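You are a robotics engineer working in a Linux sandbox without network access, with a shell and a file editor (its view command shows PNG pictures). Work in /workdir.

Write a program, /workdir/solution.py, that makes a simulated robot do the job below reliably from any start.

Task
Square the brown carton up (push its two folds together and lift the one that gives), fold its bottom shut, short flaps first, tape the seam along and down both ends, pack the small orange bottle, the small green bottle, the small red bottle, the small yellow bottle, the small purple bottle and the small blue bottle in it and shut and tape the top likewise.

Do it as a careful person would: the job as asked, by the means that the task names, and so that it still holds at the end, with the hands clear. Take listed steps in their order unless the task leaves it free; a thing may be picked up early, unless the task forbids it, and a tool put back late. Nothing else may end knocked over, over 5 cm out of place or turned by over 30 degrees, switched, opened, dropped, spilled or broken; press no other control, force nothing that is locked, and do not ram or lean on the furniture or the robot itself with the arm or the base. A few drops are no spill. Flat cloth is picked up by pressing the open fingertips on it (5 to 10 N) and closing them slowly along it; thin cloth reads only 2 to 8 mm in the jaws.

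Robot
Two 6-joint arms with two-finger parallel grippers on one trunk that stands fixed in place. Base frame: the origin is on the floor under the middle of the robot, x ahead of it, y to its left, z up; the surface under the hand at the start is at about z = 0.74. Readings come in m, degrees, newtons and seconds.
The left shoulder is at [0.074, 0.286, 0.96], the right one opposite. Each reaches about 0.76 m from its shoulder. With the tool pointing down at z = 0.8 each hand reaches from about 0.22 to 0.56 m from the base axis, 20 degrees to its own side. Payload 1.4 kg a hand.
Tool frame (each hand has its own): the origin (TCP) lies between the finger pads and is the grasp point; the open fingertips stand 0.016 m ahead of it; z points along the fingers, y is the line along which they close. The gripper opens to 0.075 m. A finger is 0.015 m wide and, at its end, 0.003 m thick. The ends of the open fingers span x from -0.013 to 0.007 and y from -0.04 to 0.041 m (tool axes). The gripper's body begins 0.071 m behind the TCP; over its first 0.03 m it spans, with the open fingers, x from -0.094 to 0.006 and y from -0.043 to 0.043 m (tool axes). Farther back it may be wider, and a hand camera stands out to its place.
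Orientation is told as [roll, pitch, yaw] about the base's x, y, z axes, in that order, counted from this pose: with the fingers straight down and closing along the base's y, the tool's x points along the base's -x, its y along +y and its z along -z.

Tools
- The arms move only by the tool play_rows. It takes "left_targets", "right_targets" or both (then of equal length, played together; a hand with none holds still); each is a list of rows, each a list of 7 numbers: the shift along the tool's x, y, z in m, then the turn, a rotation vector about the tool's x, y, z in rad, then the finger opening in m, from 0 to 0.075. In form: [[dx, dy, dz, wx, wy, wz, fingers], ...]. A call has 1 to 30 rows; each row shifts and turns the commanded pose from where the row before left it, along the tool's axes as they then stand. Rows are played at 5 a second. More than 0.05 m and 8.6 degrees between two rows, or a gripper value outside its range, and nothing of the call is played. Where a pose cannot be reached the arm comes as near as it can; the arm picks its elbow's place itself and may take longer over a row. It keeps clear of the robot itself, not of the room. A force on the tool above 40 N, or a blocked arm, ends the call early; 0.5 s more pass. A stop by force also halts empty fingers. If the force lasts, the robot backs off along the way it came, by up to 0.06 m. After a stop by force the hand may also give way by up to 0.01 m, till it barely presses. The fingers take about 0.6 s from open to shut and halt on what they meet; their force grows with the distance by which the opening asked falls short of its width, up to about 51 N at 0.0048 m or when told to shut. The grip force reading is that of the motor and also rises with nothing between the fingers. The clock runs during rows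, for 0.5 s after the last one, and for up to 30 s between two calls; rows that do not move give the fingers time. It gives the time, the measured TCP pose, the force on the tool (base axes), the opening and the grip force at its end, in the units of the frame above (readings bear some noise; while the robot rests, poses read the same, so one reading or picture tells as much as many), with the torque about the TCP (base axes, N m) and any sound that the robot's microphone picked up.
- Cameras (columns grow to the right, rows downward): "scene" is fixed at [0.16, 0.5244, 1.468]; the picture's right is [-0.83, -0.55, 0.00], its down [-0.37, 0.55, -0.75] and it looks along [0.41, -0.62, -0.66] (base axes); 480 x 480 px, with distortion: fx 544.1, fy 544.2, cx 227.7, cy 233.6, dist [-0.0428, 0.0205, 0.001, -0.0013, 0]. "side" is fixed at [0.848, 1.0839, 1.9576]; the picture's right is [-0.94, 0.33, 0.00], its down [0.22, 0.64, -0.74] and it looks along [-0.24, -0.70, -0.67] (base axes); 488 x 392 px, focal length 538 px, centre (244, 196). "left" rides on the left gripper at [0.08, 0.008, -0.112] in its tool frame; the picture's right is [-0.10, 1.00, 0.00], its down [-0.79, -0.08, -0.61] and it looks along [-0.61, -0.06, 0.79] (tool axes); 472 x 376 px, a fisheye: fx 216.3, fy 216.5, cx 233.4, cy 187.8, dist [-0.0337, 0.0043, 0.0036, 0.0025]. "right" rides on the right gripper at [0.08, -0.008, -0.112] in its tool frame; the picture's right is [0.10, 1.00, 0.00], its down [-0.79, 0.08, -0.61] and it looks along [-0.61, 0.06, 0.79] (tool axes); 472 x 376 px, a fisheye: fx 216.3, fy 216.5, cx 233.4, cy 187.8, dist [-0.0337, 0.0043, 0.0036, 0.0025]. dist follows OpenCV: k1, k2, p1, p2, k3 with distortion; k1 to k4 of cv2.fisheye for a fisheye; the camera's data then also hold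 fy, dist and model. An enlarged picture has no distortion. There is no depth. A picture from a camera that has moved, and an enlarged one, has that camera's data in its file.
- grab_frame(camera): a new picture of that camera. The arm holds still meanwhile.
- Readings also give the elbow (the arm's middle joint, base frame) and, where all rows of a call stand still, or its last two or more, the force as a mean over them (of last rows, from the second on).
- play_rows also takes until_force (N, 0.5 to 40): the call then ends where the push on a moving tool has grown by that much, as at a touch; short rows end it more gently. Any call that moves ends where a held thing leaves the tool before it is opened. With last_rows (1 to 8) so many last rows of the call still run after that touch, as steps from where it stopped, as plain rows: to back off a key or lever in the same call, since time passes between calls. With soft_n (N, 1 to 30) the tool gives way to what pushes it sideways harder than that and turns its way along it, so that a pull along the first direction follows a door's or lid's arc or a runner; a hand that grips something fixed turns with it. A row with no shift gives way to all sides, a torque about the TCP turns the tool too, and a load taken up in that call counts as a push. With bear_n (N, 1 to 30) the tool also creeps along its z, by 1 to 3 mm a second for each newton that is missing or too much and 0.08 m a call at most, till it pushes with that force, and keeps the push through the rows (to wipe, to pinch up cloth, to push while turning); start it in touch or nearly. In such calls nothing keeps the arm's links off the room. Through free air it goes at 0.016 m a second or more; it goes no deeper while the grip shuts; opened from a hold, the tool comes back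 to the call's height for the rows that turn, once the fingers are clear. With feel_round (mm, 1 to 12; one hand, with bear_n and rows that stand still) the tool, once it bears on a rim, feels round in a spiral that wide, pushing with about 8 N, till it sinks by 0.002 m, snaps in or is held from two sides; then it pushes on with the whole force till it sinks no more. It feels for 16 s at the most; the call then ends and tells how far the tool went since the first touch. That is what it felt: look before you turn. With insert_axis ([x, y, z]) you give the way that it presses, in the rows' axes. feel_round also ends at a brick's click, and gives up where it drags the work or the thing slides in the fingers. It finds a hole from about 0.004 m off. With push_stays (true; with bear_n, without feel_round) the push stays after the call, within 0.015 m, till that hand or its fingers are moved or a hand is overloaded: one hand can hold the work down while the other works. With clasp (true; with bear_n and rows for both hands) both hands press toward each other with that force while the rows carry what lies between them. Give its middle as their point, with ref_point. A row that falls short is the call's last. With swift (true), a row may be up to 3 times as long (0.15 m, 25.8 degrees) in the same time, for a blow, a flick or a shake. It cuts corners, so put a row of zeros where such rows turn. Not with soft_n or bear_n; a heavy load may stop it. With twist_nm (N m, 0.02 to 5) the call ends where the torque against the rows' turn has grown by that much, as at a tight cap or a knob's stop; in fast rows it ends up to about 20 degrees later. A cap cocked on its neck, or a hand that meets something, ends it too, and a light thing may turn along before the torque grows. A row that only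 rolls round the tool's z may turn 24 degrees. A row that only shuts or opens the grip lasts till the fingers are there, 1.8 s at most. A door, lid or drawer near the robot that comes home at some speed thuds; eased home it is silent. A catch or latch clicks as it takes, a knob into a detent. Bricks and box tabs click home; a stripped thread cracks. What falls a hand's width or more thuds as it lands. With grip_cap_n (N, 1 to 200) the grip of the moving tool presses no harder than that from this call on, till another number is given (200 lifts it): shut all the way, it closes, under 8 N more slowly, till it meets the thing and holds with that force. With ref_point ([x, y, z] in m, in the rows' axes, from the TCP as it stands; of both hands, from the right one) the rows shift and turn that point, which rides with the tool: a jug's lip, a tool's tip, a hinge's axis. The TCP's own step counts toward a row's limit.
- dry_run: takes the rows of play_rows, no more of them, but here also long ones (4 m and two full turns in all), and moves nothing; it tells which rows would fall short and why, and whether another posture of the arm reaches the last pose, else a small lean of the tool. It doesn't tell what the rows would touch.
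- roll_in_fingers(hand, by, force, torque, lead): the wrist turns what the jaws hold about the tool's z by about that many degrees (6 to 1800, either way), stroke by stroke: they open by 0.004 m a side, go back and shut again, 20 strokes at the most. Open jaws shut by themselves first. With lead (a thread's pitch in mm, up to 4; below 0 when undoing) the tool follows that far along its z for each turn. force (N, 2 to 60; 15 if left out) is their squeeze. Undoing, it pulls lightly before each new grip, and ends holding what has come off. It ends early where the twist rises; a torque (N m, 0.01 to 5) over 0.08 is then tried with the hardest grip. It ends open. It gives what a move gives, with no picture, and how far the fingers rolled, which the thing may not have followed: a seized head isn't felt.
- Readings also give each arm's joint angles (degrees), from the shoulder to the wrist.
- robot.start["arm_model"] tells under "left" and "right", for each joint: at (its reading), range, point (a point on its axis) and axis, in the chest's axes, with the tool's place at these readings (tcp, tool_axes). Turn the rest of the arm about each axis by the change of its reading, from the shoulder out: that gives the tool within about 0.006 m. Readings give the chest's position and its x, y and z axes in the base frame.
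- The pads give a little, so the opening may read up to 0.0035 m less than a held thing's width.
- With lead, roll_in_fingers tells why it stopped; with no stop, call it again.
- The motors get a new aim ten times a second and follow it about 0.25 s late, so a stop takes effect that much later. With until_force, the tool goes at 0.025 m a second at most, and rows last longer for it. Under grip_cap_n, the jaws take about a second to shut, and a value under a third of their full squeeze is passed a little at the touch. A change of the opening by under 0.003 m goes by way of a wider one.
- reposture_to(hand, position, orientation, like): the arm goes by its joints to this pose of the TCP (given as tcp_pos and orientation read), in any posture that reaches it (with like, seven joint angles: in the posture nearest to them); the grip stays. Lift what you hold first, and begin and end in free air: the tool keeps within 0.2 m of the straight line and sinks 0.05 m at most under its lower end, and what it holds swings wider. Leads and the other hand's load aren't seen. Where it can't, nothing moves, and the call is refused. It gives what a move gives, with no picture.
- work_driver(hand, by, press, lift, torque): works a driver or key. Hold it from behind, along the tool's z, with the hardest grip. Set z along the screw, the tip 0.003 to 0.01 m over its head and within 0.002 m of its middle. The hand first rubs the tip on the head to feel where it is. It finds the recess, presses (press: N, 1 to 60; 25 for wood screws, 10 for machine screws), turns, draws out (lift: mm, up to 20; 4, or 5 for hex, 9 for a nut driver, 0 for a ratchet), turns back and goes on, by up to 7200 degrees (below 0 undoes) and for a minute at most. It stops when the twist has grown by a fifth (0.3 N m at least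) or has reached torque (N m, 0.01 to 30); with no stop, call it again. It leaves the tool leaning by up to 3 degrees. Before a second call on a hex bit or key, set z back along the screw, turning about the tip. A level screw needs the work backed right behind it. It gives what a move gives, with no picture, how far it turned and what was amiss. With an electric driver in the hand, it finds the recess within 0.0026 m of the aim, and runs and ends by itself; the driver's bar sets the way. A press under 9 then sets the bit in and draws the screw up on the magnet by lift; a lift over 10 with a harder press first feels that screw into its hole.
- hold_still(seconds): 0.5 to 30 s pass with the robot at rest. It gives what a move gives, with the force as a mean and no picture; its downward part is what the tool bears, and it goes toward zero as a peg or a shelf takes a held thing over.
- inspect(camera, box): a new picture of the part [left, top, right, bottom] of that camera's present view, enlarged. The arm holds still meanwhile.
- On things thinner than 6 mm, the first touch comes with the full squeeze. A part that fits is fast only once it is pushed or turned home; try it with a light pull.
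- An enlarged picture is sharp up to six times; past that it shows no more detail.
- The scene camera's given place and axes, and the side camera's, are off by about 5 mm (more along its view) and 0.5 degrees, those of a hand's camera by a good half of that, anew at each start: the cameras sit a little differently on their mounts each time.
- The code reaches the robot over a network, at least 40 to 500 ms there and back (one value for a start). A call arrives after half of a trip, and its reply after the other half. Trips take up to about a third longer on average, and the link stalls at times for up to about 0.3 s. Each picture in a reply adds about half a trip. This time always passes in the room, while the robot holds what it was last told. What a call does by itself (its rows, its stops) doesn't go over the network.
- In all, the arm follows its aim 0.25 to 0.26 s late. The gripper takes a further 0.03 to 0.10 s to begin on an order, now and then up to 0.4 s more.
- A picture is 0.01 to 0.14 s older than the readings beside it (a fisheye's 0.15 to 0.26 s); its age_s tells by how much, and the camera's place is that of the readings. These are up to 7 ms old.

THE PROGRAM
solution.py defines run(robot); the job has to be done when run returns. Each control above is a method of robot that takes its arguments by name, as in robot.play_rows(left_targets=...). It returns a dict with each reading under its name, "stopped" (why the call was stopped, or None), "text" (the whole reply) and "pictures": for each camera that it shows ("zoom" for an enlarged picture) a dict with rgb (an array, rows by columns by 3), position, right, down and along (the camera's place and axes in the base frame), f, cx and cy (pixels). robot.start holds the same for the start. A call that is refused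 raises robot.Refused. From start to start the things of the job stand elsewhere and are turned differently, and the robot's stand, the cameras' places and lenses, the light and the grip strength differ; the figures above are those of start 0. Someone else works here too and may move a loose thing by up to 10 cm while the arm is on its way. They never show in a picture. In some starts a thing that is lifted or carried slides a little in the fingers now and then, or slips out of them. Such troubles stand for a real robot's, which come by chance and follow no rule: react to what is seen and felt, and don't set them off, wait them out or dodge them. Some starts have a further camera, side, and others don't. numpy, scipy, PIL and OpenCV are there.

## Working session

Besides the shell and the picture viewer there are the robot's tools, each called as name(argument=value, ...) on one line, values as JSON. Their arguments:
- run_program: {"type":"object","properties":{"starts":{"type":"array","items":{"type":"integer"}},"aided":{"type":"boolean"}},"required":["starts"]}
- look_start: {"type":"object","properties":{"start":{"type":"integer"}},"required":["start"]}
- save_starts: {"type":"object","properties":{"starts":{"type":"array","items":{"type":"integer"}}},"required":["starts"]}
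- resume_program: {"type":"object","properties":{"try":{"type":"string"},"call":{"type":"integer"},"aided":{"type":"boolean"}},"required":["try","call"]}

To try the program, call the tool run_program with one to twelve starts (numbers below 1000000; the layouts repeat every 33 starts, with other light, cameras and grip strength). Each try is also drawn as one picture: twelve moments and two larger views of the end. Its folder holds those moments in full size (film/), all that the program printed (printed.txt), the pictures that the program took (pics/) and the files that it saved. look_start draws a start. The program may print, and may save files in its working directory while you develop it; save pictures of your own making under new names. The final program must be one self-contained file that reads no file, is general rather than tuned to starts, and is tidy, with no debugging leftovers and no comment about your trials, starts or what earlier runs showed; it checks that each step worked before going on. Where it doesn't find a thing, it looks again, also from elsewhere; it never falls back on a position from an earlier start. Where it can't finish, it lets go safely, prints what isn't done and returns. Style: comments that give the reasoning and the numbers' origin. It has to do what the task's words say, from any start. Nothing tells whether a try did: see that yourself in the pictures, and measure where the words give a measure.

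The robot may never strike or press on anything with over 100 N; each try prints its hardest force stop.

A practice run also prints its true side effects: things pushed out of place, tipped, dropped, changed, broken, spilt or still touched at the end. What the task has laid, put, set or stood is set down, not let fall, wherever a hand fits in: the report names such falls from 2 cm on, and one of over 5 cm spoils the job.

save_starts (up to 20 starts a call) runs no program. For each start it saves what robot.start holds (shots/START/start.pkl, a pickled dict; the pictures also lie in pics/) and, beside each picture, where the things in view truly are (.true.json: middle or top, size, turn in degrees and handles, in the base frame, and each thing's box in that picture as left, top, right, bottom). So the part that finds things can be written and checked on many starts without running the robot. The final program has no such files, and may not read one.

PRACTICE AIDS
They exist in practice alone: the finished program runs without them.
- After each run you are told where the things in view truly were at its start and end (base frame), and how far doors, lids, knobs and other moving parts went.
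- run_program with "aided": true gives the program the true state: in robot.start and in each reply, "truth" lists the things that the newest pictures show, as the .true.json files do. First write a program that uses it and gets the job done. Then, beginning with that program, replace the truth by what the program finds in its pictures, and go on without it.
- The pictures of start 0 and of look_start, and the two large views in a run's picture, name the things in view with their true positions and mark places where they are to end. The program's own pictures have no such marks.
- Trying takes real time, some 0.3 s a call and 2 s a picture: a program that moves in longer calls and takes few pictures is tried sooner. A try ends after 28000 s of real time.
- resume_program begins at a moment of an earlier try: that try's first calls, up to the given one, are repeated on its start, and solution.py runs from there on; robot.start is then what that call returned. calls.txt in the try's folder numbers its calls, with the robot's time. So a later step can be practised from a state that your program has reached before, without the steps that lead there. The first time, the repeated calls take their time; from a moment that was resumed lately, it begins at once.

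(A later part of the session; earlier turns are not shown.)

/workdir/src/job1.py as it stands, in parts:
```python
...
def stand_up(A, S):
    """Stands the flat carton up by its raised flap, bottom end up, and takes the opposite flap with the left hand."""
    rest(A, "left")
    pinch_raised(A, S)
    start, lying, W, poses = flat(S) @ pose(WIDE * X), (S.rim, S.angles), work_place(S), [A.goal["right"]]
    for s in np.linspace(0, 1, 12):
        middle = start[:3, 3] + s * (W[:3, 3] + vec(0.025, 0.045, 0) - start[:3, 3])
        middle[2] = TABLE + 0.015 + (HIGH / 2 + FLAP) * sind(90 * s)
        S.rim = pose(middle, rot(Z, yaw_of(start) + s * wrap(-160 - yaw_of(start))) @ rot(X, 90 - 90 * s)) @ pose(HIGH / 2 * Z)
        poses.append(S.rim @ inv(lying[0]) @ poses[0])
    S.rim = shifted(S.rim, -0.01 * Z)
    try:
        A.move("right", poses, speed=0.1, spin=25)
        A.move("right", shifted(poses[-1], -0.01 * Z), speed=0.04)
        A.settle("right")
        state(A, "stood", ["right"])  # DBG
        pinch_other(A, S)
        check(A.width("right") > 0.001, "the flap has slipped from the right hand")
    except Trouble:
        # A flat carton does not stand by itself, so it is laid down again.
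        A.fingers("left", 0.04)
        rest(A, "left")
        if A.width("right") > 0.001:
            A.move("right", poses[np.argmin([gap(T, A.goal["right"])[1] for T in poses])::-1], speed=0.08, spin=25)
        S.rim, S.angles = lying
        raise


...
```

run_program(starts=[4,6,11,13,14,18,21,24,25,27,30,31], aided=true)

```text
start 4: the program ran to its end; ended at 1638 s after 850 calls; force stops 0; side effects: none; picture: runs/058_start4/film.png
truly, at the start (base frame, m): small orange bottle middle [0.574, -0.302, 0.793], turned 36.0 degrees; brown carton inside top [0.514, 0.065, 0.798], turned -176.0 degrees; small green bottle middle [0.351, -0.292, 0.793], turned 109.0 degrees; small red bottle middle [0.403, -0.157, 0.793], turned -40.0 degrees; small yellow bottle middle [0.313, -0.152, 0.793], turned -43.0 degrees; small purple bottle middle [0.499, -0.189, 0.793], turned 128.0 degrees; small blue bottle middle [0.444, -0.366, 0.793], turned 103.0 degrees; brown carton right wall middle [0.383, -0.002, 0.744], turned to 2.0 degrees (shut 90.0, open 0.0); brown carton back wall middle [0.409, 0.0, 0.749], turned to 178.0 degrees (shut 90.0, open 0.0); brown carton right bottom flap middle [0.377, 0.084, 0.744], turned to -0.0 degrees (shut 90.0, open 0.0); brown carton back bottom flap middle [0.402, 0.09, 0.749], turned to 0.0 degrees (shut 90.0, open 0.0); brown carton back top flap middle [0.416, -0.091, 0.749], turned to 0.0 degrees (shut 90.0, open 0.0); brown carton front bottom flap middle [0.511, 0.099, 0.742], turned to 0.0 degrees (shut 90.0, open 0.0); brown carton left wall middle [0.543, 0.01, 0.748], turned to 2.0 degrees (shut 90.0, open 0.0); brown carton left bottom flap middle [0.537, 0.097, 0.748], turned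 to 0.0 degrees (shut 90.0, open 0.0); brown carton left top flap middle [0.55, -0.077, 0.748], turned to 0.0 degrees (shut 90.0, open 0.0)
truly, at the end (base frame, m): brown carton middle [0.384, 0.088, 0.804], turned 20.0 degrees; small orange bottle middle [0.446, 0.086, 0.801], turned 146.0 degrees; brown carton inside top [0.403, 0.035, 0.748], turned 20.0 degrees; small green bottle middle [0.457, 0.045, 0.801], turned -146.0 degrees; small red bottle middle [0.345, 0.038, 0.801], turned 58.0 degrees; small yellow bottle middle [0.362, -0.006, 0.801], turned -60.0 degrees; small purple bottle middle [0.39, 0.057, 0.797], turned -132.0 degrees; small blue bottle middle [0.418, 0.022, 0.797], turned -135.0 degrees; brown carton left top flap middle [0.355, 0.019, 0.863], turned to 89.9 degrees (shut 90.0, open 0.0); brown carton back top flap middle [0.418, 0.01, 0.867], turned to 90.4 degrees (shut 90.0, open 0.0); brown carton left wall middle [0.329, 0.008, 0.804], turned to 86.7 degrees (shut 90.0, open 0.0); brown carton back wall middle [0.428, -0.017, 0.804], turned to 93.3 degrees (shut 90.0, open 0.0); folded blue t-shirt middle [0.445, 0.615, 0.771], turned -179.0 degrees
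truly, parts that move: brown carton right wall turns from 90 (shut) to 0 (open) degrees: 2 at the start, 2 to 135 on the way, 86.7 at the end; brown carton back wall turns from 90 (shut) to 0 (open) degrees: 178 at the start, 45 to 178 on the way, 93.3 at the end; brown carton right bottom flap turns from 90 (shut) to 0 (open) degrees: -0 at the start, -0.5 to 109.7 on the way, 89.6 at the end; brown carton back bottom flap turns from 90 (shut) to 0 (open) degrees: 0 at the start, -122.7 to 90.4 on the way, 90 at the end; brown carton back top flap turns from 90 (shut) to 0 (open) degrees: 0 at the start, -1 to 90.4 on the way, 90.4 at the end; brown carton front bottom flap turns from 90 (shut) to 0 (open) degrees: 0 at the start, -2.9 to 90.4 on the way, 90 at the end; brown carton left wall turns from 90 (shut) to 0 (open) degrees: 2 at the start, 2 to 135 on the way, 86.7 at the end; brown carton left bottom flap turns from 90 (shut) to 0 (open) degrees: 0 at the start, -0.3 to 99.3 on the way, 89.6 at the end

start 6: the program ran to its end; ended at 1504 s after 966 calls; force stops 0; side effects: none; picture: runs/058_start6/film.png
truly, at the start (base frame, m): brown carton middle [0.39, 0.059, 0.742], turned -106.0 degrees; small orange bottle middle [0.322, -0.195, 0.793], turned -31.0 degrees; brown carton inside top [0.336, 0.075, 0.798], turned -106.0 degrees; small green bottle middle [0.321, -0.403, 0.793], turned -24.0 degrees; small red bottle middle [0.541, -0.312, 0.793], turned 25.0 degrees; small yellow bottle middle [0.446, -0.234, 0.793], turned 148.0 degrees; small purple bottle middle [0.454, -0.332, 0.793], turned 96.0 degrees; small blue bottle middle [0.579, -0.064, 0.793], turned 51.0 degrees; brown carton back bottom flap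 middle [0.272, -0.02, 0.749], turned to 0.0 degrees (shut 90.0, open 0.0); brown carton front bottom flap middle [0.303, 0.085, 0.742], turned to 0.0 degrees (shut 90.0, open 0.0); brown carton left bottom flap middle [0.314, 0.108, 0.748], turned to 0.0 degrees (shut 90.0, open 0.0); brown carton right bottom flap middle [0.269, -0.046, 0.744], turned to -0.0 degrees (shut 90.0, open 0.0); brown carton back wall middle [0.359, -0.046, 0.749], turned to 178.0 degrees (shut 90.0, open 0.0); brown carton left wall middle [0.398, 0.084, 0.748], turned to 2.0 degrees (shut 90.0, open 0.0); brown carton right wall middle [0.352, -0.07, 0.744], turned to 2.0 degrees (shut 90.0, open 0.0); brown carton back top flap middle [0.447, -0.072, 0.749], turned to 0.0 degrees (shut 90.0, open 0.0)
truly, at the end (base frame, m): brown carton middle [0.391, 0.066, 0.804], turned 19.0 degrees; small orange bottle middle [0.45, 0.062, 0.801], turned 55.0 degrees; brown carton inside top [0.41, 0.013, 0.748], turned 19.0 degrees; small green bottle middle [0.461, 0.021, 0.801], turned 101.0 degrees; small red bottle middle [0.349, 0.026, 0.801], turned 140.0 degrees; small yellow bottle middle [0.373, -0.019, 0.801], turned -46.0 degrees; small purple bottle middle [0.399, 0.043, 0.797], turned -152.0 degrees; small blue bottle middle [0.419, -0.006, 0.797], turned 137.0 degrees; folded blue t-shirt middle [0.395, 0.565, 0.771], turned -179.0 degrees; folded white t-shirt middle [0.401, 0.56, 0.75], turned 179.0 degrees; brown carton left top flap middle [0.36, -0.005, 0.863], turned to 89.9 degrees (shut 90.0, open 0.0); brown carton back top flap middle [0.421, -0.014, 0.867], turned to 90.3 degrees (shut 90.0, open 0.0); brown carton left wall middle [0.333, -0.014, 0.804], turned to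 89.4 degrees (shut 90.0, open 0.0); brown carton back wall middle [0.43, -0.041, 0.804], turned to 90.6 degrees (shut 90.0, open 0.0)
truly, parts that move: brown carton back bottom flap turns from 90 (shut) to 0 (open) degrees: 0 at the start, -118.4 to 90.4 on the way, 90 at the end; brown carton front bottom flap turns from 90 (shut) to 0 (open) degrees: 0 at the start, -4.1 to 90.4 on the way, 90 at the end; brown carton left bottom flap turns from 90 (shut) to 0 (open) degrees: 0 at the start, -0.4 to 98.3 on the way, 89.6 at the end; brown carton right bottom flap turns from 90 (shut) to 0 (open) degrees: -0 at the start, -0 to 103.5 on the way, 89.6 at the end; brown carton back wall turns from 90 (shut) to 0 (open) degrees: 178 at the start, 45 to 178 on the way, 90.6 at the end; brown carton left wall turns from 90 (shut) to 0 (open) degrees: 2 at the start, 2 to 135 on the way, 89.4 at the end; brown carton right wall turns from 90 (shut) to 0 (open) degrees: 2 at the start, 2 to 135 on the way, 89.4 at the end; brown carton back top flap turns from 90 (shut) to 0 (open) degrees: 0 at the start, -1.3 to 90.4 on the way, 90.3 at the end

start 11: the program ran to its end; ended at 1433 s after 852 calls; force stops 0; side effects: none; picture: runs/058_start11/film.png
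truly, at the start (base frame, m): brown carton middle [0.43, 0.057, 0.742], turned -48.0 degrees; small orange bottle middle [0.409, -0.177, 0.793], turned -55.0 degrees; brown carton inside top [0.388, 0.019, 0.798], turned -48.0 degrees; small green bottle middle [0.284, -0.131, 0.793], turned -144.0 degrees; small red bottle middle [0.306, -0.325, 0.793], turned 132.0 degrees; small yellow bottle middle [0.433, -0.266, 0.793], turned 119.0 degrees; small purple bottle middle [0.615, -0.151, 0.793], turned -45.0 degrees; small blue bottle middle [0.545, -0.23, 0.793], turned -18.0 degrees; brown carton left bottom flap middle [0.349, 0.017, 0.748], turned to 0.0 degrees (shut 90.0, open 0.0); brown carton front bottom flap middle [0.363, -0.004, 0.742], turned to 0.0 degrees (shut 90.0, open 0.0); brown carton left wall middle [0.413, 0.075, 0.748], turned to 2.0 degrees (shut 90.0, open 0.0); brown carton back bottom flap middle [0.436, -0.086, 0.749], turned to 0.0 degrees (shut 90.0, open 0.0); brown carton left top flap middle [0.478, 0.134, 0.748], turned to 0.0 degrees (shut 90.0, open 0.0); brown carton back wall middle [0.504, -0.025, 0.749], turned to 178.0 degrees (shut 90.0, open 0.0); brown carton front top flap middle [0.498, 0.118, 0.742], turned to 0.0 degrees (shut 90.0, open 0.0); brown carton right wall middle [0.521, -0.044, 0.744], turned to 2.0 degrees (shut 90.0, open 0.0)
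truly, at the end (base frame, m): brown carton middle [0.396, 0.072, 0.804], turned 22.0 degrees; small orange bottle middle [0.456, 0.072, 0.801], turned 28.0 degrees; brown carton inside top [0.418, 0.02, 0.748], turned 22.0 degrees; small green bottle middle [0.467, 0.03, 0.801], turned -70.0 degrees; small red bottle middle [0.356, 0.031, 0.801], turned -116.0 degrees; small yellow bottle middle [0.381, -0.028, 0.801], turned 129.0 degrees; small purple bottle middle [0.404, 0.046, 0.797], turned 3.0 degrees; small blue bottle middle [0.426, -0.002, 0.797], turned 84.0 degrees; folded blue t-shirt middle [0.395, 0.615, 0.771], turned -179.0 degrees; folded white t-shirt middle [0.401, 0.61, 0.75], turned 179.0 degrees; brown carton left top flap middle [0.37, 0.002, 0.863], turned to 89.9 degrees (shut 90.0, open 0.0); brown carton left wall middle [0.344, -0.01, 0.804], turned to 87.2 degrees (shut 90.0, open 0.0); brown carton back top flap middle [0.433, -0.005, 0.867], turned to 90.3 degrees (shut 90.0, open 0.0); brown carton back wall middle [0.444, -0.031, 0.804], turned to 92.8 degrees (shut 90.0, open 0.0); blue tape gun middle [0.461, 0.321, 0.769], turned 8.0 degrees
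truly, parts that move: brown carton left bottom flap turns from 90 (shut) to 0 (open) degrees: 0 at the start, 0 to 94.8 on the way, 89.6 at the end; brown carton front bottom flap turns from 90 (shut) to 0 (open) degrees: 0 at the start, -5.2 to 90.4 on the way, 90 at the end; brown carton left wall turns from 90 (shut) to 0 (open) degrees: 2 at the start, 2 to 135 on the way, 87.2 at the end; brown carton back bottom flap turns from 90 (shut) to 0 (open) degrees: 0 at the start, -118.2 to 90.4 on the way, 90 at the end; brown carton left top flap turns from 90 (shut) to 0 (open) degrees: 0 at the start, -0.1 to 99.3 on the way, 89.9 at the end; brown carton back wall turns from 90 (shut) to 0 (open) degrees: 178 at the start, 45 to 178 on the way, 92.8 at the end; brown carton front top flap turns from 90 (shut) to 0 (open) degrees: 0 at the start, -2.5 to 90.4 on the way, 90.3 at the end; brown carton right wall turns from 90 (shut) to 0 (open) degrees: 2 at the start, 2 to 135 on the way, 87.2 at the end

start 13: the program ran to its end; ended at 1413 s after 785 calls; force stops 0; side effects: none; picture: runs/058_start13/film.png
truly, at the start (base frame, m): brown carton middle [0.433, 0.014, 0.742], turned -113.0 degrees; small orange bottle middle [0.377, -0.202, 0.793], turned -178.0 degrees; brown carton inside top [0.381, 0.036, 0.798], turned -113.0 degrees; small green bottle middle [0.453, -0.345, 0.793], turned -99.0 degrees; small red bottle middle [0.567, -0.35, 0.793], turned -61.0 degrees; small yellow bottle middle [0.5, -0.189, 0.793], turned 2.0 degrees; small purple bottle middle [0.439, -0.269, 0.793], turned 168.0 degrees; small blue bottle middle [0.635, -0.196, 0.793], turned -81.0 degrees; brown carton back bottom flap middle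 [0.307, -0.052, 0.749], turned to 0.0 degrees (shut 90.0, open 0.0); brown carton front bottom flap middle [0.35, 0.049, 0.742], turned to 0.0 degrees (shut 90.0, open 0.0); brown carton left bottom flap middle [0.363, 0.071, 0.748], turned to 0.0 degrees (shut 90.0, open 0.0); brown carton right bottom flap middle [0.301, -0.077, 0.744], turned to -0.0 degrees (shut 90.0, open 0.0); brown carton back wall middle [0.391, -0.087, 0.749], turned to 178.0 degrees (shut 90.0, open 0.0); brown carton left wall middle [0.443, 0.037, 0.748], turned to 2.0 degrees (shut 90.0, open 0.0); brown carton right wall middle [0.381, -0.111, 0.744], turned to 2.0 degrees (shut 90.0, open 0.0); brown carton back top flap middle [0.474, -0.123, 0.749], turned to 0.0 degrees (shut 90.0, open 0.0)
truly, at the end (base frame, m): brown carton middle [0.399, 0.069, 0.804], turned 23.0 degrees; small orange bottle middle [0.444, 0.063, 0.801], turned -80.0 degrees; brown carton inside top [0.421, 0.017, 0.748], turned 23.0 degrees; small green bottle middle [0.474, 0.031, 0.801], turned 19.0 degrees; small red bottle middle [0.36, 0.019, 0.801], turned 11.0 degrees; small purple bottle middle [0.407, 0.042, 0.798], turned -86.0 degrees; small blue bottle middle [0.431, 0.005, 0.797], turned -12.0 degrees; folded blue t-shirt middle [0.445, 0.565, 0.771], turned -179.0 degrees; folded white t-shirt middle [0.451, 0.56, 0.75], turned 179.0 degrees; brown carton left top flap middle [0.371, -0.005, 0.863], turned to 89.9 degrees (shut 90.0, open 0.0); brown carton left wall middle [0.345, -0.016, 0.804], turned to 90.9 degrees (shut 90.0, open 0.0); brown carton back top flap middle [0.431, -0.01, 0.867], turned to 90.2 degrees (shut 90.0, open 0.0); brown carton back wall middle [0.442, -0.036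, 0.804], turned to 89.1 degrees (shut 90.0, open 0.0)
truly, parts that move: brown carton back bottom flap turns from 90 (shut) to 0 (open) degrees: 0 at the start, -116.7 to 90.4 on the way, 90 at the end; brown carton front bottom flap turns from 90 (shut) to 0 (open) degrees: 0 at the start, -2.2 to 90.4 on the way, 90 at the end; brown carton left bottom flap turns from 90 (shut) to 0 (open) degrees: 0 at the start, 0 to 99.3 on the way, 89.6 at the end; brown carton right bottom flap turns from 90 (shut) to 0 (open) degrees: -0 at the start, -1.1 to 105 on the way, 89.7 at the end; brown carton back wall turns from 90 (shut) to 0 (open) degrees: 178 at the start, 45 to 178 on the way, 89.1 at the end; brown carton left wall turns from 90 (shut) to 0 (open) degrees: 2 at the start, 2 to 135 on the way, 90.9 at the end; brown carton right wall turns from 90 (shut) to 0 (open) degrees: 2 at the start, 2 to 135 on the way, 90.9 at the end; brown carton back top flap turns from 90 (shut) to 0 (open) degrees: 0 at the start, -0.9 to 90.4 on the way, 90.2 at the end

start 14: the program ran to its end; ended at 1629 s after 924 calls; force stops 0; side effects: tee pile was pushed out of place; picture: runs/058_start14/film.png
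truly, at the start (base frame, m): brown carton middle [0.396, -0.028, 0.742], turned -2.0 degrees; small orange bottle middle [0.636, -0.356, 0.793], turned -66.0 degrees; brown carton inside top [0.394, -0.085, 0.798], turned -2.0 degrees; small green bottle middle [0.354, -0.329, 0.793], turned 156.0 degrees; small red bottle middle [0.519, -0.384, 0.793], turned -69.0 degrees; small yellow bottle middle [0.445, -0.221, 0.793], turned -47.0 degrees; small purple bottle middle [0.358, -0.455, 0.793], turned 166.0 degrees; small blue bottle middle [0.532, -0.292, 0.793], turned 179.0 degrees; blue tape gun middle [0.443, 0.252, 0.769], turned -1.0 degrees; folded blue t-shirt middle [0.395, 0.515, 0.771], turned -179.0 degrees; folded white t-shirt middle [0.401, 0.51, 0.75], turned 179.0 degrees; brown carton left bottom flap middle [0.368, -0.114, 0.748], turned to 0.0 degrees (shut 90.0, open 0.0); brown carton left top flap middle [0.374, 0.06, 0.748], turned to 0.0 degrees (shut 90.0, open 0.0); brown carton front bottom flap middle [0.393, -0.119, 0.742], turned to 0.0 degrees (shut 90.0, open 0.0); brown carton front top flap middle [0.399, 0.063, 0.742], turned to 0.0 degrees (shut 90.0, open 0.0); brown carton back bottom flap middle [0.503, -0.123, 0.749], turned to 0.0 degrees (shut 90.0, open 0.0)
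truly, at the end (base frame, m): brown carton middle [0.393, 0.079, 0.804], turned 22.0 degrees; small orange bottle middle [0.456, 0.08, 0.801], turned 28.0 degrees; brown carton inside top [0.414, 0.027, 0.748], turned 22.0 degrees; small green bottle middle [0.465, 0.037, 0.801], turned -86.0 degrees; small red bottle middle [0.362, 0.035, 0.801], turned 62.0 degrees; small yellow bottle middle [0.383, -0.013, 0.801], turned 48.0 degrees; small purple bottle middle [0.405, 0.057, 0.797], turned -9.0 degrees; small blue bottle middle [0.425, 0.013, 0.797], turned -71.0 degrees; folded blue t-shirt middle [0.384, 0.579, 0.771], turned 175.0 degrees; folded white t-shirt middle [0.39, 0.57, 0.75], turned 172.0 degrees; brown carton left top flap middle [0.366, 0.008, 0.863], turned to 89.9 degrees (shut 90.0, open 0.0); brown carton back top flap middle [0.428, 0.001, 0.867], turned to 90.3 degrees (shut 90.0, open 0.0); brown carton left wall middle [0.34, -0.004, 0.804], turned to 88.1 degrees (shut 90.0, open 0.0); brown carton back wall middle [0.439, -0.025, 0.804], turned to 91.9 degrees (shut 90.0, open 0.0)
truly, parts that move: brown carton left bottom flap turns from 90 (shut) to 0 (open) degrees: 0 at the start, -0.8 to 96 on the way, 89.6 at the end; brown carton left top flap turns from 90 (shut) to 0 (open) degrees: 0 at the start, 0 to 97.7 on the way, 89.9 at the end; brown carton front bottom flap turns from 90 (shut) to 0 (open) degrees: 0 at the start, -2.2 to 90.4 on the way, 90 at the end; brown carton front top flap turns from 90 (shut) to 0 (open) degrees: 0 at the start, -1.7 to 90.4 on the way, 90.3 at the end; brown carton back bottom flap turns from 90 (shut) to 0 (open) degrees: 0 at the start, -113.6 to 90.4 on the way, 90 at the end; brown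 carton left wall turns from 90 (shut) to 0 (open) degrees: 2 at the start, 2 to 135 on the way, 88.1 at the end; brown carton back wall turns from 90 (shut) to 0 (open) degrees: 178 at the start, 45 to 178 on the way, 91.9 at the end; brown carton back top flap turns from 90 (shut) to 0 (open) degrees: 0 at the start, -1.4 to 90.4 on the way, 90.3 at the end

start 18: the program ran to its end; ended at 1316 s after 820 calls; force stops 0; side effects: none; picture: runs/058_start18/film.png
truly, at the start (base frame, m): brown carton middle [0.435, 0.188, 0.742], turned -104.0 degrees; small orange bottle middle [0.619, 0.069, 0.793], turned 28.0 degrees; brown carton inside top [0.381, 0.202, 0.798], turned -104.0 degrees; small green bottle middle [0.523, -0.257, 0.793], turned -21.0 degrees; small red bottle middle [0.575, -0.15, 0.793], turned -141.0 degrees; small yellow bottle middle [0.592, -0.058, 0.793], turned 36.0 degrees; small purple bottle middle [0.477, -0.098, 0.793], turned 112.0 degrees; small blue bottle middle [0.363, -0.123, 0.793], turned -175.0 degrees; brown carton back bottom flap middle [0.32, 0.104, 0.749], turned to 0.0 degrees (shut 90.0, open 0.0); brown carton right bottom flap middle [0.318, 0.079, 0.744], turned to -0.0 degrees (shut 90.0, open 0.0); brown carton back wall middle [0.408, 0.081, 0.749], turned to 178.0 degrees (shut 90.0, open 0.0); brown carton right wall middle [0.402, 0.057, 0.744], turned to 2.0 degrees (shut 90.0, open 0.0); brown carton front bottom flap middle [0.347, 0.21, 0.742], turned to 0.0 degrees (shut 90.0, open 0.0); brown carton left bottom flap middle [0.357, 0.234, 0.748], turned to 0.0 degrees (shut 90.0, open 0.0); brown carton left wall middle [0.442, 0.212, 0.748], turned to 2.0 degrees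 (shut 90.0, open 0.0); brown carton back top flap middle [0.496, 0.059, 0.749], turned to 0.0 degrees (shut 90.0, open 0.0)
truly, at the end (base frame, m): brown carton middle [0.384, 0.07, 0.804], turned 23.0 degrees; small orange bottle middle [0.446, 0.072, 0.801], turned 139.0 degrees; brown carton inside top [0.406, 0.018, 0.748], turned 23.0 degrees; small red bottle middle [0.34, 0.023, 0.801], turned -42.0 degrees; small yellow bottle middle [0.369, -0.01, 0.801], turned 84.0 degrees; small purple bottle middle [0.387, 0.047, 0.797], turned -156.0 degrees; small blue bottle middle [0.414, 0.01, 0.797], turned -91.0 degrees; folded blue t-shirt middle [0.445, 0.665, 0.771], turned -179.0 degrees; folded white t-shirt middle [0.451, 0.66, 0.75], turned 179.0 degrees; brown carton left top flap middle [0.356, -0.004, 0.863], turned to 89.9 degrees (shut 90.0, open 0.0); brown carton left wall middle [0.33, -0.015, 0.804], turned to 91.0 degrees (shut 90.0, open 0.0); brown carton back top flap middle [0.416, -0.009, 0.867], turned to 90.2 degrees (shut 90.0, open 0.0); blue tape gun middle [0.497, 0.397, 0.769], turned 8.0 degrees; brown carton back wall middle [0.427, -0.035, 0.804], turned to 89.0 degrees (shut 90.0, open 0.0)
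truly, parts that move: brown carton back bottom flap turns from 90 (shut) to 0 (open) degrees: 0 at the start, -117.1 to 90.4 on the way, 90 at the end; brown carton right bottom flap turns from 90 (shut) to 0 (open) degrees: -0 at the start, -0 to 101.7 on the way, 89.6 at the end; brown carton back wall turns from 90 (shut) to 0 (open) degrees: 178 at the start, 45 to 178 on the way, 89 at the end; brown carton right wall turns from 90 (shut) to 0 (open) degrees: 2 at the start, 2 to 135 on the way, 91 at the end; brown carton front bottom flap turns from 90 (shut) to 0 (open) degrees: 0 at the start, -4.8 to 90.4 on the way, 90 at the end; brown carton left bottom flap turns from 90 (shut) to 0 (open) degrees: 0 at the start, 0 to 98 on the way, 89.6 at the end; brown carton left wall turns from 90 (shut) to 0 (open) degrees: 2 at the start, 2 to 135 on the way, 91 at the end; brown carton back top flap turns from 90 (shut) to 0 (open) degrees: 0 at the start, -1.4 to 90.4 on the way, 90.2 at the end

start 21: the program ran to its end; ended at 874 s after 461 calls; force stops 0; side effects: none; picture: runs/058_start21/film.png
truly, at the start (base frame, m): brown carton middle [0.488, 0.151, 0.742], turned -53.0 degrees; small orange bottle middle [0.653, -0.285, 0.793], turned -25.0 degrees; brown carton inside top [0.443, 0.117, 0.798], turned -53.0 degrees; small green bottle middle [0.452, -0.165, 0.793], turned 65.0 degrees; small red bottle middle [0.479, -0.082, 0.793], turned -73.0 degrees; small yellow bottle middle [0.616, -0.207, 0.793], turned -141.0 degrees; small purple bottle middle [0.426, -0.284, 0.793], turned -119.0 degrees; small blue bottle middle [0.542, -0.178, 0.793], turned 133.0 degrees; brown carton left bottom flap middle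 [0.403, 0.119, 0.748], turned to 0.0 degrees (shut 90.0, open 0.0); brown carton front bottom flap middle [0.415, 0.097, 0.742], turned to 0.0 degrees (shut 90.0, open 0.0); brown carton back bottom flap middle [0.481, 0.009, 0.749], turned to 0.0 degrees (shut 90.0, open 0.0); brown carton left wall middle [0.473, 0.171, 0.748], turned to 2.0 degrees (shut 90.0, open 0.0); brown carton back wall middle [0.554, 0.063, 0.749], turned to 178.0 degrees (shut 90.0, open 0.0); brown carton left top flap middle [0.543, 0.223, 0.748], turned to 0.0 degrees (shut 90.0, open 0.0); brown carton front top flap middle [0.561, 0.205, 0.742], turned to 0.0 degrees (shut 90.0, open 0.0); brown carton back top flap middle [0.627, 0.117, 0.749], turned to 0.0 degrees (shut 90.0, open 0.0)
truly, at the end (base frame, m): brown carton middle [0.419, 0.074, 0.858], turned -155.0 degrees; small orange bottle middle [0.568, -0.414, 0.793], turned -42.0 degrees; brown carton inside top [0.443, 0.022, 0.915], turned -155.0 degrees; small green bottle middle [0.492, -0.252, 0.793], turned 33.0 degrees; small red bottle middle [0.537, -0.284, 0.793], turned -98.0 degrees; small yellow bottle middle [0.476, -0.342, 0.793], turned -111.0 degrees; small purple bottle middle [0.426, -0.284, 0.793], turned -119.0 degrees; small blue bottle middle [0.563, -0.343, 0.793], turned 115.0 degrees; blue tape gun middle [0.382, 0.335, 0.769], turned 69.0 degrees; brown carton right bottom flap middle [0.393, -0.002, 0.919], turned to 86.8 degrees (shut 90.0, open 0.0); brown carton right wall middle [0.367, -0.013, 0.858], turned to 87.9 degrees (shut 90.0, open 0.0); brown carton back bottom flap middle [0.455, -0.014, 0.942], turned to 41.4 degrees (shut 90.0, open 0.0); brown carton back wall middle [0.463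, -0.031, 0.858], turned to 92.1 degrees (shut 90.0, open 0.0); brown carton right top flap middle [0.367, -0.013, 0.772], turned to 0.1 degrees (shut 90.0, open 0.0); folded blue t-shirt middle [0.495, 0.665, 0.771], turned -179.0 degrees; brown carton back top flap middle [0.463, -0.031, 0.768], turned to 0.2 degrees (shut 90.0, open 0.0)
truly, parts that move: brown carton left bottom flap turns from 90 (shut) to 0 (open) degrees: 0 at the start, 0 to 99.1 on the way, 82.6 at the end; brown carton front bottom flap turns from 90 (shut) to 0 (open) degrees: 0 at the start, -2 to 32.7 on the way, 15.2 at the end; brown carton back bottom flap turns from 90 (shut) to 0 (open) degrees: 0 at the start, -117.5 to 90.4 on the way, 41.4 at the end; brown carton left wall turns from 90 (shut) to 0 (open) degrees: 2 at the start, 2 to 135 on the way, 87.9 at the end; brown carton back wall turns from 90 (shut) to 0 (open) degrees: 178 at the start, 45 to 178 on the way, 92.1 at the end; brown carton left top flap turns from 90 (shut) to 0 (open) degrees: 0 at the start, -0.3 to 0 on the way, -0.3 at the end; brown carton front top flap turns from 90 (shut) to 0 (open) degrees: 0 at the start, -0.2 to 1.7 on the way, 1.4 at the end; brown carton back top flap turns from 90 (shut) to 0 (open) degrees: 0 at the start, -0.5 to 1.7 on the way, 0.2 at the end

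start 24: the program ran to its end; ended at 1727 s after 982 calls; force stops 0; side effects: none; picture: runs/058_start24/film.png
truly, at the start (base frame, m): brown carton middle [0.372, 0.133, 0.742], turned -76.0 degrees; small orange bottle middle [0.397, -0.342, 0.793], turned 125.0 degrees; brown carton inside top [0.317, 0.12, 0.798], turned -76.0 degrees; small green bottle middle [0.342, -0.231, 0.793], turned -8.0 degrees; small red bottle middle [0.579, -0.115, 0.793], turned -15.0 degrees; small yellow bottle middle [0.574, -0.226, 0.793], turned -88.0 degrees; small purple bottle middle [0.305, -0.138, 0.793], turned 142.0 degrees; small blue bottle middle [0.447, -0.175, 0.793], turned 157.0 degrees; brown carton back bottom flap middle [0.309, 0.005, 0.749], turned to 0.0 degrees (shut 90.0, open 0.0); brown carton front bottom flap middle [0.284, 0.112, 0.742], turned to 0.0 degrees (shut 90.0, open 0.0); brown carton left bottom flap middle [0.282, 0.137, 0.748], turned to 0.0 degrees (shut 90.0, open 0.0); brown carton back wall middle [0.398, 0.026, 0.749], turned to 178.0 degrees (shut 90.0, open 0.0); brown carton left wall middle [0.366, 0.158, 0.748], turned to 2.0 degrees (shut 90.0, open 0.0); brown carton back top flap middle [0.486, 0.048, 0.749], turned to 0.0 degrees (shut 90.0, open 0.0); brown carton left top flap middle [0.451, 0.178, 0.748], turned to 0.0 degrees (shut 90.0, open 0.0); brown carton front top flap middle [0.46, 0.155, 0.742], turned to 0.0 degrees (shut 90.0, open 0.0)
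truly, at the end (base frame, m): brown carton middle [0.391, 0.072, 0.804], turned 23.0 degrees; small orange bottle middle [0.453, 0.069, 0.801], turned -125.0 degrees; brown carton inside top [0.413, 0.02, 0.748], turned 23.0 degrees; small green bottle middle [0.467, 0.028, 0.801], turned 85.0 degrees; small red bottle middle [0.347, 0.028, 0.801], turned 109.0 degrees; small yellow bottle middle [0.369, -0.02, 0.801], turned 11.0 degrees; small purple bottle middle [0.396, 0.047, 0.797], turned -140.0 degrees; small blue bottle middle [0.42, 0.009, 0.797], turned -107.0 degrees; folded blue t-shirt middle [0.395, 0.615, 0.771], turned -179.0 degrees; folded white t-shirt middle [0.401, 0.61, 0.75], turned 179.0 degrees; brown carton left top flap middle [0.365, 0.0, 0.863], turned to 89.9 degrees (shut 90.0, open 0.0); brown carton left wall middle [0.339, -0.012, 0.804], turned to 88.6 degrees (shut 90.0, open 0.0); brown carton back top flap middle [0.427, -0.006, 0.867], turned to 90.3 degrees (shut 90.0, open 0.0); brown carton back wall middle [0.437, -0.032, 0.804], turned to 91.4 degrees (shut 90.0, open 0.0)
truly, parts that move: brown carton back bottom flap turns from 90 (shut) to 0 (open) degrees: 0 at the start, -119.6 to 90.4 on the way, 90 at the end; brown carton front bottom flap turns from 90 (shut) to 0 (open) degrees: 0 at the start, -2 to 90.4 on the way, 90 at the end; brown carton left bottom flap turns from 90 (shut) to 0 (open) degrees: 0 at the start, 0 to 96.5 on the way, 89.6 at the end; brown carton back wall turns from 90 (shut) to 0 (open) degrees: 178 at the start, 45 to 178 on the way, 91.4 at the end; brown carton left wall turns from 90 (shut) to 0 (open) degrees: 2 at the start, 2 to 135 on the way, 88.6 at the end; brown carton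 back top flap turns from 90 (shut) to 0 (open) degrees: 0 at the start, -0.5 to 90.4 on the way, 90.3 at the end; brown carton left top flap turns from 90 (shut) to 0 (open) degrees: 0 at the start, -1.5 to 100.2 on the way, 89.9 at the end; brown carton front top flap turns from 90 (shut) to 0 (open) degrees: 0 at the start, -4 to 90.5 on the way, 90.3 at the end

start 25: the program ran to its end; ended at 2621 s after 1358 calls; force stops 0; side effects: none; picture: runs/058_start25/film.png
truly, at the start (base frame, m): brown carton middle [0.483, 0.126, 0.742], turned -89.0 degrees; small orange bottle middle [0.469, -0.107, 0.793], turned -135.0 degrees; brown carton inside top [0.426, 0.125, 0.798], turned -89.0 degrees; small green bottle middle [0.634, -0.321, 0.793], turned 89.0 degrees; small red bottle middle [0.723, -0.037, 0.793], turned -106.0 degrees; small yellow bottle middle [0.461, -0.271, 0.793], turned 67.0 degrees; small purple bottle middle [0.641, -0.149, 0.793], turned 122.0 degrees; small blue bottle middle [0.589, -0.253, 0.793], turned 19.0 degrees; brown carton back bottom flap middle [0.393, 0.015, 0.749], turned to 0.0 degrees (shut 90.0, open 0.0); brown carton right bottom flap middle [0.397, -0.01, 0.744], turned to -0.0 degrees (shut 90.0, open 0.0); brown carton front bottom flap middle [0.392, 0.125, 0.742], turned to 0.0 degrees (shut 90.0, open 0.0); brown carton left bottom flap middle [0.396, 0.15, 0.748], turned to 0.0 degrees (shut 90.0, open 0.0); brown carton back wall middle [0.484, 0.016, 0.749], turned to 178.0 degrees (shut 90.0, open 0.0); brown carton left wall middle [0.483, 0.151, 0.748], turned to 2.0 degrees (shut 90.0, open 0.0); brown carton back top flap middle [0.575, 0.017, 0.749], turned to 0.0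 degrees (shut 90.0, open 0.0); brown carton left top flap middle [0.569, 0.152, 0.748], turned to 0.0 degrees (shut 90.0, open 0.0)
truly, at the end (base frame, m): brown carton middle [0.45, 0.038, 0.804], turned 24.0 degrees; small orange bottle middle [0.513, 0.035, 0.801], turned -52.0 degrees; brown carton inside top [0.473, -0.014, 0.748], turned 24.0 degrees; small green bottle middle [0.526, -0.014, 0.801], turned -146.0 degrees; small red bottle middle [0.414, -0.006, 0.801], turned -108.0 degrees; small yellow bottle middle [0.433, -0.064, 0.801], turned 59.0 degrees; small purple bottle middle [0.458, 0.012, 0.797], turned -142.0 degrees; small blue bottle middle [0.479, -0.039, 0.797], turned 130.0 degrees; brown carton left top flap middle [0.424, -0.035, 0.863], turned to 89.6 degrees (shut 90.0, open 0.0); brown carton left wall middle [0.398, -0.047, 0.804], turned to 89.3 degrees (shut 90.0, open 0.0); blue tape gun middle [0.442, 0.32, 0.769], turned 66.0 degrees; brown carton back top flap middle [0.485, -0.039, 0.867], turned to 90.1 degrees (shut 90.0, open 0.0); brown carton back wall middle [0.497, -0.065, 0.804], turned to 90.7 degrees (shut 90.0, open 0.0); folded blue t-shirt middle [0.545, 0.615, 0.771], turned -179.0 degrees; brown carton left bottom flap middle [0.424, -0.035, 0.745], turned to 89.6 degrees (shut 90.0, open 0.0); brown carton front top flap middle [0.461, 0.013, 0.867], turned to 89.9 degrees (shut 90.0, open 0.0)
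truly, parts that move: brown carton back bottom flap turns from 90 (shut) to 0 (open) degrees: 0 at the start, -108.8 to 90.4 on the way, 90 at the end; brown carton right bottom flap turns from 90 (shut) to 0 (open) degrees: -0 at the start, -2.2 to 100.9 on the way, 89.5 at the end; brown carton front bottom flap turns from 90 (shut) to 0 (open) degrees: 0 at the start, -1.9 to 90.4 on the way, 90 at the end; brown carton left bottom flap turns from 90 (shut) to 0 (open) degrees: 0 at the start, 0 to 98.8 on the way, 89.6 at the end; brown carton back wall turns from 90 (shut) to 0 (open) degrees: 178 at the start, 45 to 178 on the way, 90.7 at the end; brown carton left wall turns from 90 (shut) to 0 (open) degrees: 2 at the start, 2 to 135 on the way, 89.3 at the end; brown carton back top flap turns from 90 (shut) to 0 (open) degrees: 0 at the start, -1.5 to 90.4 on the way, 90.1 at the end; brown carton left top flap turns from 90 (shut) to 0 (open) degrees: 0 at the start, -1.5 to 95.4 on the way, 89.6 at the end

start 27: the program ran to its end; ended at 1727 s after 858 calls; force stops 0; side effects: none; picture: runs/058_start27/film.png
truly, at the start (base frame, m): brown carton middle [0.424, 0.072, 0.742], turned -60.0 degrees; small orange bottle middle [0.311, -0.305, 0.793], turned -48.0 degrees; brown carton inside top [0.375, 0.044, 0.798], turned -60.0 degrees; small green bottle middle [0.476, -0.148, 0.793], turned -81.0 degrees; small red bottle middle [0.432, -0.244, 0.793], turned 23.0 degrees; small yellow bottle middle [0.342, -0.138, 0.793], turned -94.0 degrees; small purple bottle middle [0.547, -0.125, 0.793], turned -35.0 degrees; small blue bottle middle [0.254, -0.173, 0.793], turned -20.0 degrees; brown carton left bottom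 flap middle [0.336, 0.051, 0.748], turned to 0.0 degrees (shut 90.0, open 0.0); brown carton front bottom flap middle [0.345, 0.027, 0.742], turned to 0.0 degrees (shut 90.0, open 0.0); brown carton back bottom flap middle [0.4, -0.068, 0.749], turned to 0.0 degrees (shut 90.0, open 0.0); brown carton left wall middle [0.412, 0.094, 0.748], turned to 2.0 degrees (shut 90.0, open 0.0); brown carton back wall middle [0.479, -0.023, 0.749], turned to 178.0 degrees (shut 90.0, open 0.0); brown carton left top flap middle [0.488, 0.137, 0.748], turned to 0.0 degrees (shut 90.0, open 0.0); brown carton front top flap middle [0.503, 0.117, 0.742], turned to 0.0 degrees (shut 90.0, open 0.0); brown carton back top flap middle [0.558, 0.021, 0.749], turned to 0.0 degrees (shut 90.0, open 0.0)
truly, at the end (base frame, m): brown carton middle [0.401, 0.067, 0.804], turned 23.0 degrees; small orange bottle middle [0.458, 0.053, 0.801], turned 56.0 degrees; brown carton inside top [0.424, 0.015, 0.748], turned 23.0 degrees; small green bottle middle [0.483, 0.016, 0.801], turned 25.0 degrees; small red bottle middle [0.362, 0.015, 0.801], turned 126.0 degrees; small yellow bottle middle [0.388, -0.035, 0.801], turned -77.0 degrees; small purple bottle middle [0.407, 0.043, 0.797], turned 59.0 degrees; small blue bottle middle [0.431, 0.002, 0.797], turned 37.0 degrees; folded blue t-shirt middle [0.395, 0.665, 0.771], turned -179.0 degrees; folded white t-shirt middle [0.401, 0.66, 0.75], turned 179.0 degrees; brown carton left top flap middle [0.375, -0.006, 0.863], turned to 89.9 degrees (shut 90.0, open 0.0); brown carton left wall middle [0.35, -0.017, 0.804], turned to 89.1 degrees (shut 90.0, open 0.0); brown carton back top flap middle [0.437, -0.011, 0.867], turned to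 90.2 degrees (shut 90.0, open 0.0); brown carton back wall middle [0.448, -0.037, 0.804], turned to 90.9 degrees (shut 90.0, open 0.0); blue tape gun middle [0.493, 0.392, 0.769], turned 4.0 degrees
truly, parts that move: brown carton left bottom flap turns from 90 (shut) to 0 (open) degrees: 0 at the start, 0 to 93.2 on the way, 89.6 at the end; brown carton front bottom flap turns from 90 (shut) to 0 (open) degrees: 0 at the start, -1.9 to 90.4 on the way, 90 at the end; brown carton back bottom flap turns from 90 (shut) to 0 (open) degrees: 0 at the start, -120 to 90.4 on the way, 90 at the end; brown carton left wall turns from 90 (shut) to 0 (open) degrees: 2 at the start, 2 to 135 on the way, 89.1 at the end; brown carton back wall turns from 90 (shut) to 0 (open) degrees: 178 at the start, 45 to 178 on the way, 90.9 at the end; brown carton left top flap turns from 90 (shut) to 0 (open) degrees: 0 at the start, -0.5 to 99.5 on the way, 89.9 at the end; brown carton front top flap turns from 90 (shut) to 0 (open) degrees: 0 at the start, -4.4 to 90.4 on the way, 90.3 at the end; brown carton back top flap turns from 90 (shut) to 0 (open) degrees: 0 at the start, -1.1 to 90.4 on the way, 90.2 at the end

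start 30: the program ran to its end; ended at 1393 s after 925 calls; force stops 0; side effects: none; picture: runs/058_start30/film.png
truly, at the start (base frame, m): small orange bottle middle [0.475, -0.085, 0.793], turned 43.0 degrees; brown carton inside top [0.57, 0.13, 0.798], turned 89.0 degrees; small green bottle middle [0.44, -0.193, 0.793], turned 82.0 degrees; small red bottle middle [0.6, -0.124, 0.793], turned -90.0 degrees; small yellow bottle middle [0.591, -0.062, 0.793], turned -99.0 degrees; small purple bottle middle [0.688, -0.195, 0.793], turned 95.0 degrees; small blue bottle middle [0.585, -0.254, 0.793], turned 97.0 degrees; brown carton left top flap middle [0.426, 0.108, 0.748], turned to 0.0 degrees (shut 90.0, open 0.0); brown carton front top flap middle [0.423, 0.133, 0.742], turned to 0.0 degrees (shut 90.0, open 0.0); brown carton back top flap middle [0.425, 0.243, 0.749], turned to 0.0 degrees (shut 90.0, open 0.0); brown carton left wall middle [0.513, 0.106, 0.748], turned to 2.0 degrees (shut 90.0, open 0.0); brown carton back wall middle [0.516, 0.241, 0.749], turned to 178.0 degrees (shut 90.0, open 0.0); brown carton right wall middle [0.516, 0.267, 0.744], turned to 2.0 degrees (shut 90.0, open 0.0); brown carton left bottom flap middle [0.6, 0.105, 0.748], turned to 0.0 degrees (shut 90.0, open 0.0)
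truly, at the end (base frame, m): brown carton middle [0.415, 0.058, 0.804], turned 21.0 degrees; small orange bottle middle [0.468, 0.054, 0.801], turned 110.0 degrees; brown carton inside top [0.435, 0.005, 0.748], turned 21.0 degrees; small green bottle middle [0.487, 0.016, 0.801], turned -177.0 degrees; small red bottle middle [0.38, 0.01, 0.801], turned -164.0 degrees; small yellow bottle middle [0.405, -0.037, 0.801], turned -104.0 degrees; small purple bottle middle [0.421, 0.034, 0.797], turned -146.0 degrees; small blue bottle middle [0.446, -0.012, 0.797], turned -156.0 degrees; folded blue t-shirt middle [0.495, 0.665, 0.771], turned -179.0 degrees; brown carton left top flap middle [0.385, -0.014, 0.863], turned to 89.8 degrees (shut 90.0, open 0.0); brown carton left wall middle [0.359, -0.024, 0.804], turned to 89.7 degrees (shut 90.0, open 0.0); folded white t-shirt middle [0.501, 0.66, 0.75], turned 179.0 degrees; brown carton back top flap middle [0.445, -0.022, 0.867], turned to 90.2 degrees (shut 90.0, open 0.0); brown carton back wall middle [0.455, -0.048, 0.804], turned to 90.3 degrees (shut 90.0, open 0.0)
truly, parts that move: brown carton left top flap turns from 90 (shut) to 0 (open) degrees: 0 at the start, -0.7 to 97.7 on the way, 89.8 at the end; brown carton front top flap turns from 90 (shut) to 0 (open) degrees: 0 at the start, -3.6 to 90.4 on the way, 90.2 at the end; brown carton back top flap turns from 90 (shut) to 0 (open) degrees: 0 at the start, -1.3 to 90.4 on the way, 90.2 at the end; brown carton left wall turns from 90 (shut) to 0 (open) degrees: 2 at the start, 2 to 135 on the way, 89.7 at the end; brown carton back wall turns from 90 (shut) to 0 (open) degrees: 178 at the start, 45 to 178 on the way, 90.3 at the end; brown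 carton right wall turns from 90 (shut) to 0 (open) degrees: 2 at the start, 2 to 135 on the way, 89.7 at the end; brown carton left bottom flap turns from 90 (shut) to 0 (open) degrees: 0 at the start, 0 to 96.8 on the way, 89.6 at the end; brown carton front bottom flap turns from 90 (shut) to 0 (open) degrees: 0 at the start, -4.5 to 90.4 on the way, 90 at the end

start 31: the program ran to its end; ended at 1773 s after 1105 calls; force stops 0; side effects: none; picture: runs/058_start31/film.png
truly, at the start (base frame, m): small orange bottle middle [0.513, -0.129, 0.793], turned 109.0 degrees; brown carton inside top [0.464, 0.193, 0.798], turned -175.0 degrees; small green bottle middle [0.517, -0.228, 0.793], turned 103.0 degrees; small red bottle middle [0.418, -0.207, 0.793], turned 66.0 degrees; small yellow bottle middle [0.653, -0.195, 0.793], turned -7.0 degrees; small purple bottle middle [0.562, -0.03, 0.793], turned -148.0 degrees; small blue bottle middle [0.682, -0.12, 0.793], turned 142.0 degrees; brown carton right wall middle [0.334, 0.124, 0.744], turned to 2.0 degrees (shut 90.0, open 0.0); brown carton back wall middle [0.36, 0.127, 0.749], turned to 178.0 degrees (shut 90.0, open 0.0); brown carton back top flap middle [0.368, 0.036, 0.749], turned to 0.0 degrees (shut 90.0, open 0.0); brown carton back bottom flap middle [0.351, 0.217, 0.749], turned to 0.0 degrees (shut 90.0, open 0.0); brown carton front top flap middle [0.477, 0.046, 0.742], turned to 0.0 degrees (shut 90.0, open 0.0); brown carton left wall middle [0.494, 0.139, 0.748], turned to 2.0 degrees (shut 90.0, open 0.0); brown carton left top flap middle [0.502, 0.052, 0.748], turned to 0.0 degrees (shut 90.0, open 0.0); brown carton front bottom flap middle [0.461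, 0.227, 0.742], turned to 0.0 degrees (shut 90.0, open 0.0); brown carton left bottom flap middle [0.486, 0.225, 0.748], turned to 0.0 degrees (shut 90.0, open 0.0)
truly, at the end (base frame, m): brown carton middle [0.418, 0.068, 0.804], turned 19.0 degrees; small orange bottle middle [0.48, 0.065, 0.801], turned -172.0 degrees; brown carton inside top [0.437, 0.014, 0.748], turned 19.0 degrees; small green bottle middle [0.496, 0.026, 0.801], turned 160.0 degrees; small red bottle middle [0.378, 0.026, 0.801], turned 157.0 degrees; small yellow bottle middle [0.401, -0.018, 0.801], turned -18.0 degrees; small purple bottle middle [0.424, 0.041, 0.797], turned -67.0 degrees; small blue bottle middle [0.45, -0.007, 0.797], turned -162.0 degrees; brown carton left top flap middle [0.388, -0.002, 0.863], turned to 89.9 degrees (shut 90.0, open 0.0); brown carton back top flap middle [0.45, -0.011, 0.867], turned to 90.3 degrees (shut 90.0, open 0.0); brown carton left wall middle [0.362, -0.013, 0.804], turned to 88.0 degrees (shut 90.0, open 0.0); brown carton back wall middle [0.459, -0.038, 0.804], turned to 92.0 degrees (shut 90.0, open 0.0); folded blue t-shirt middle [0.495, 0.715, 0.771], turned -179.0 degrees; folded white t-shirt middle [0.501, 0.71, 0.75], turned 179.0 degrees
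truly, parts that move: brown carton right wall turns from 90 (shut) to 0 (open) degrees: 2 at the start, 2 to 135 on the way, 88 at the end; brown carton back wall turns from 90 (shut) to 0 (open) degrees: 178 at the start, 45 to 178 on the way, 92 at the end; brown carton back top flap turns from 90 (shut) to 0 (open) degrees: 0 at the start, -1.5 to 90.4 on the way, 90.3 at the end; brown carton back bottom flap turns from 90 (shut) to 0 (open) degrees: 0 at the start, -113.8 to 90.4 on the way, 90 at the end; brown carton front top flap turns from 90 (shut) to 0 (open) degrees: 0 at the start, -3.8 to 90.4 on the way, 90.3 at the end; brown carton left wall turns from 90 (shut) to 0 (open) degrees: 2 at the start, 2 to 135 on the way, 88 at the end; brown carton left top flap turns from 90 (shut) to 0 (open) degrees: 0 at the start, -1.2 to 98.3 on the way, 89.9 at the end; brown carton front bottom flap turns from 90 (shut) to 0 (open) degrees: 0 at the start, -1.5 to 90.5 on the way, 90 at the end
```

```bash
cd /workdir; cp -r src src_058; for s in 4 6 11 13 14 18 21 24 25 27 30 31; do echo "--- $s: $(grep -h '^==\|Trouble\|GAVE\|CRASH' runs/058_start$s/out.txt | sed -E 's/== ([0-9])[a-z_]* @([0-9]+).*/[\1@\2]/; s/Trouble: //' | cut -c1-44 | tr '\n' ' ')"; done
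```

```text
--- 4: [0@1] [1@21] [1@132] [2@170] [3@395] [4@445] [5@611] [6@831] [7@850] 
--- 6: [0@1] [1@22] [1@115] [2@154] [3@373] [4@425] a pose was out of reach. the held thing left the tool. the held thing left the tool. [5@758] [6@947] [7@966] 
--- 11: [0@1] [1@20] [1@117] [2@155] [3@375] [4@426] [5@622] [6@835] [7@852] 
--- 13: [0@1] [1@21] [1@107] [2@144] [3@345] [4@394] [5@566] [6@768] [7@785] 
--- 14: [0@1] [1@20] [1@142] [2@179] [3@408] [4@459] [5@628] [6@903] [7@924] 
--- 18: [0@1] [1@20] [1@154] [2@195] [3@408] [4@455] [5@615] [6@805] [7@820] 
--- 21: [0@1] [1@25] [1@181] [2@222] the carton is not to be seen as it should be the carton is not to be seen as it should be the carton is not to be seen as it should be the carton is not to be seen as it should be GAVE UP 
--- 24: [0@1] [1@26] [1@136] [2@175] the long flaps do not stay down under the ri [3@504] [4@553] [5@732] [6@961] [7@982] 
--- 25: [0@1] [1@20] [1@184] [2@219] [3@486] [4@527] the held thing left the tool. [5@729] the strip of tape is broken or too short. the strip of tape is broken or too short. the strip of tape is broken or too short. the strip of tape is broken or too short. GAVE UP 
--- 27: [0@1] [1@23] [1@136] [2@175] [3@399] [4@448] [5@631] [6@841] [7@858] 
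--- 30: [0@1] [1@21] [1@234] [2@272] [3@493] [4@542] [5@704] [6@905] [7@925] 
--- 31: [0@1] [1@25] [1@194] [2@232] the carton is not to be seen as it should be the carton is not to be seen as it should be [3@573] [4@617] the held thing left the tool. [5@861] [6@1084] [7@1105] 
```

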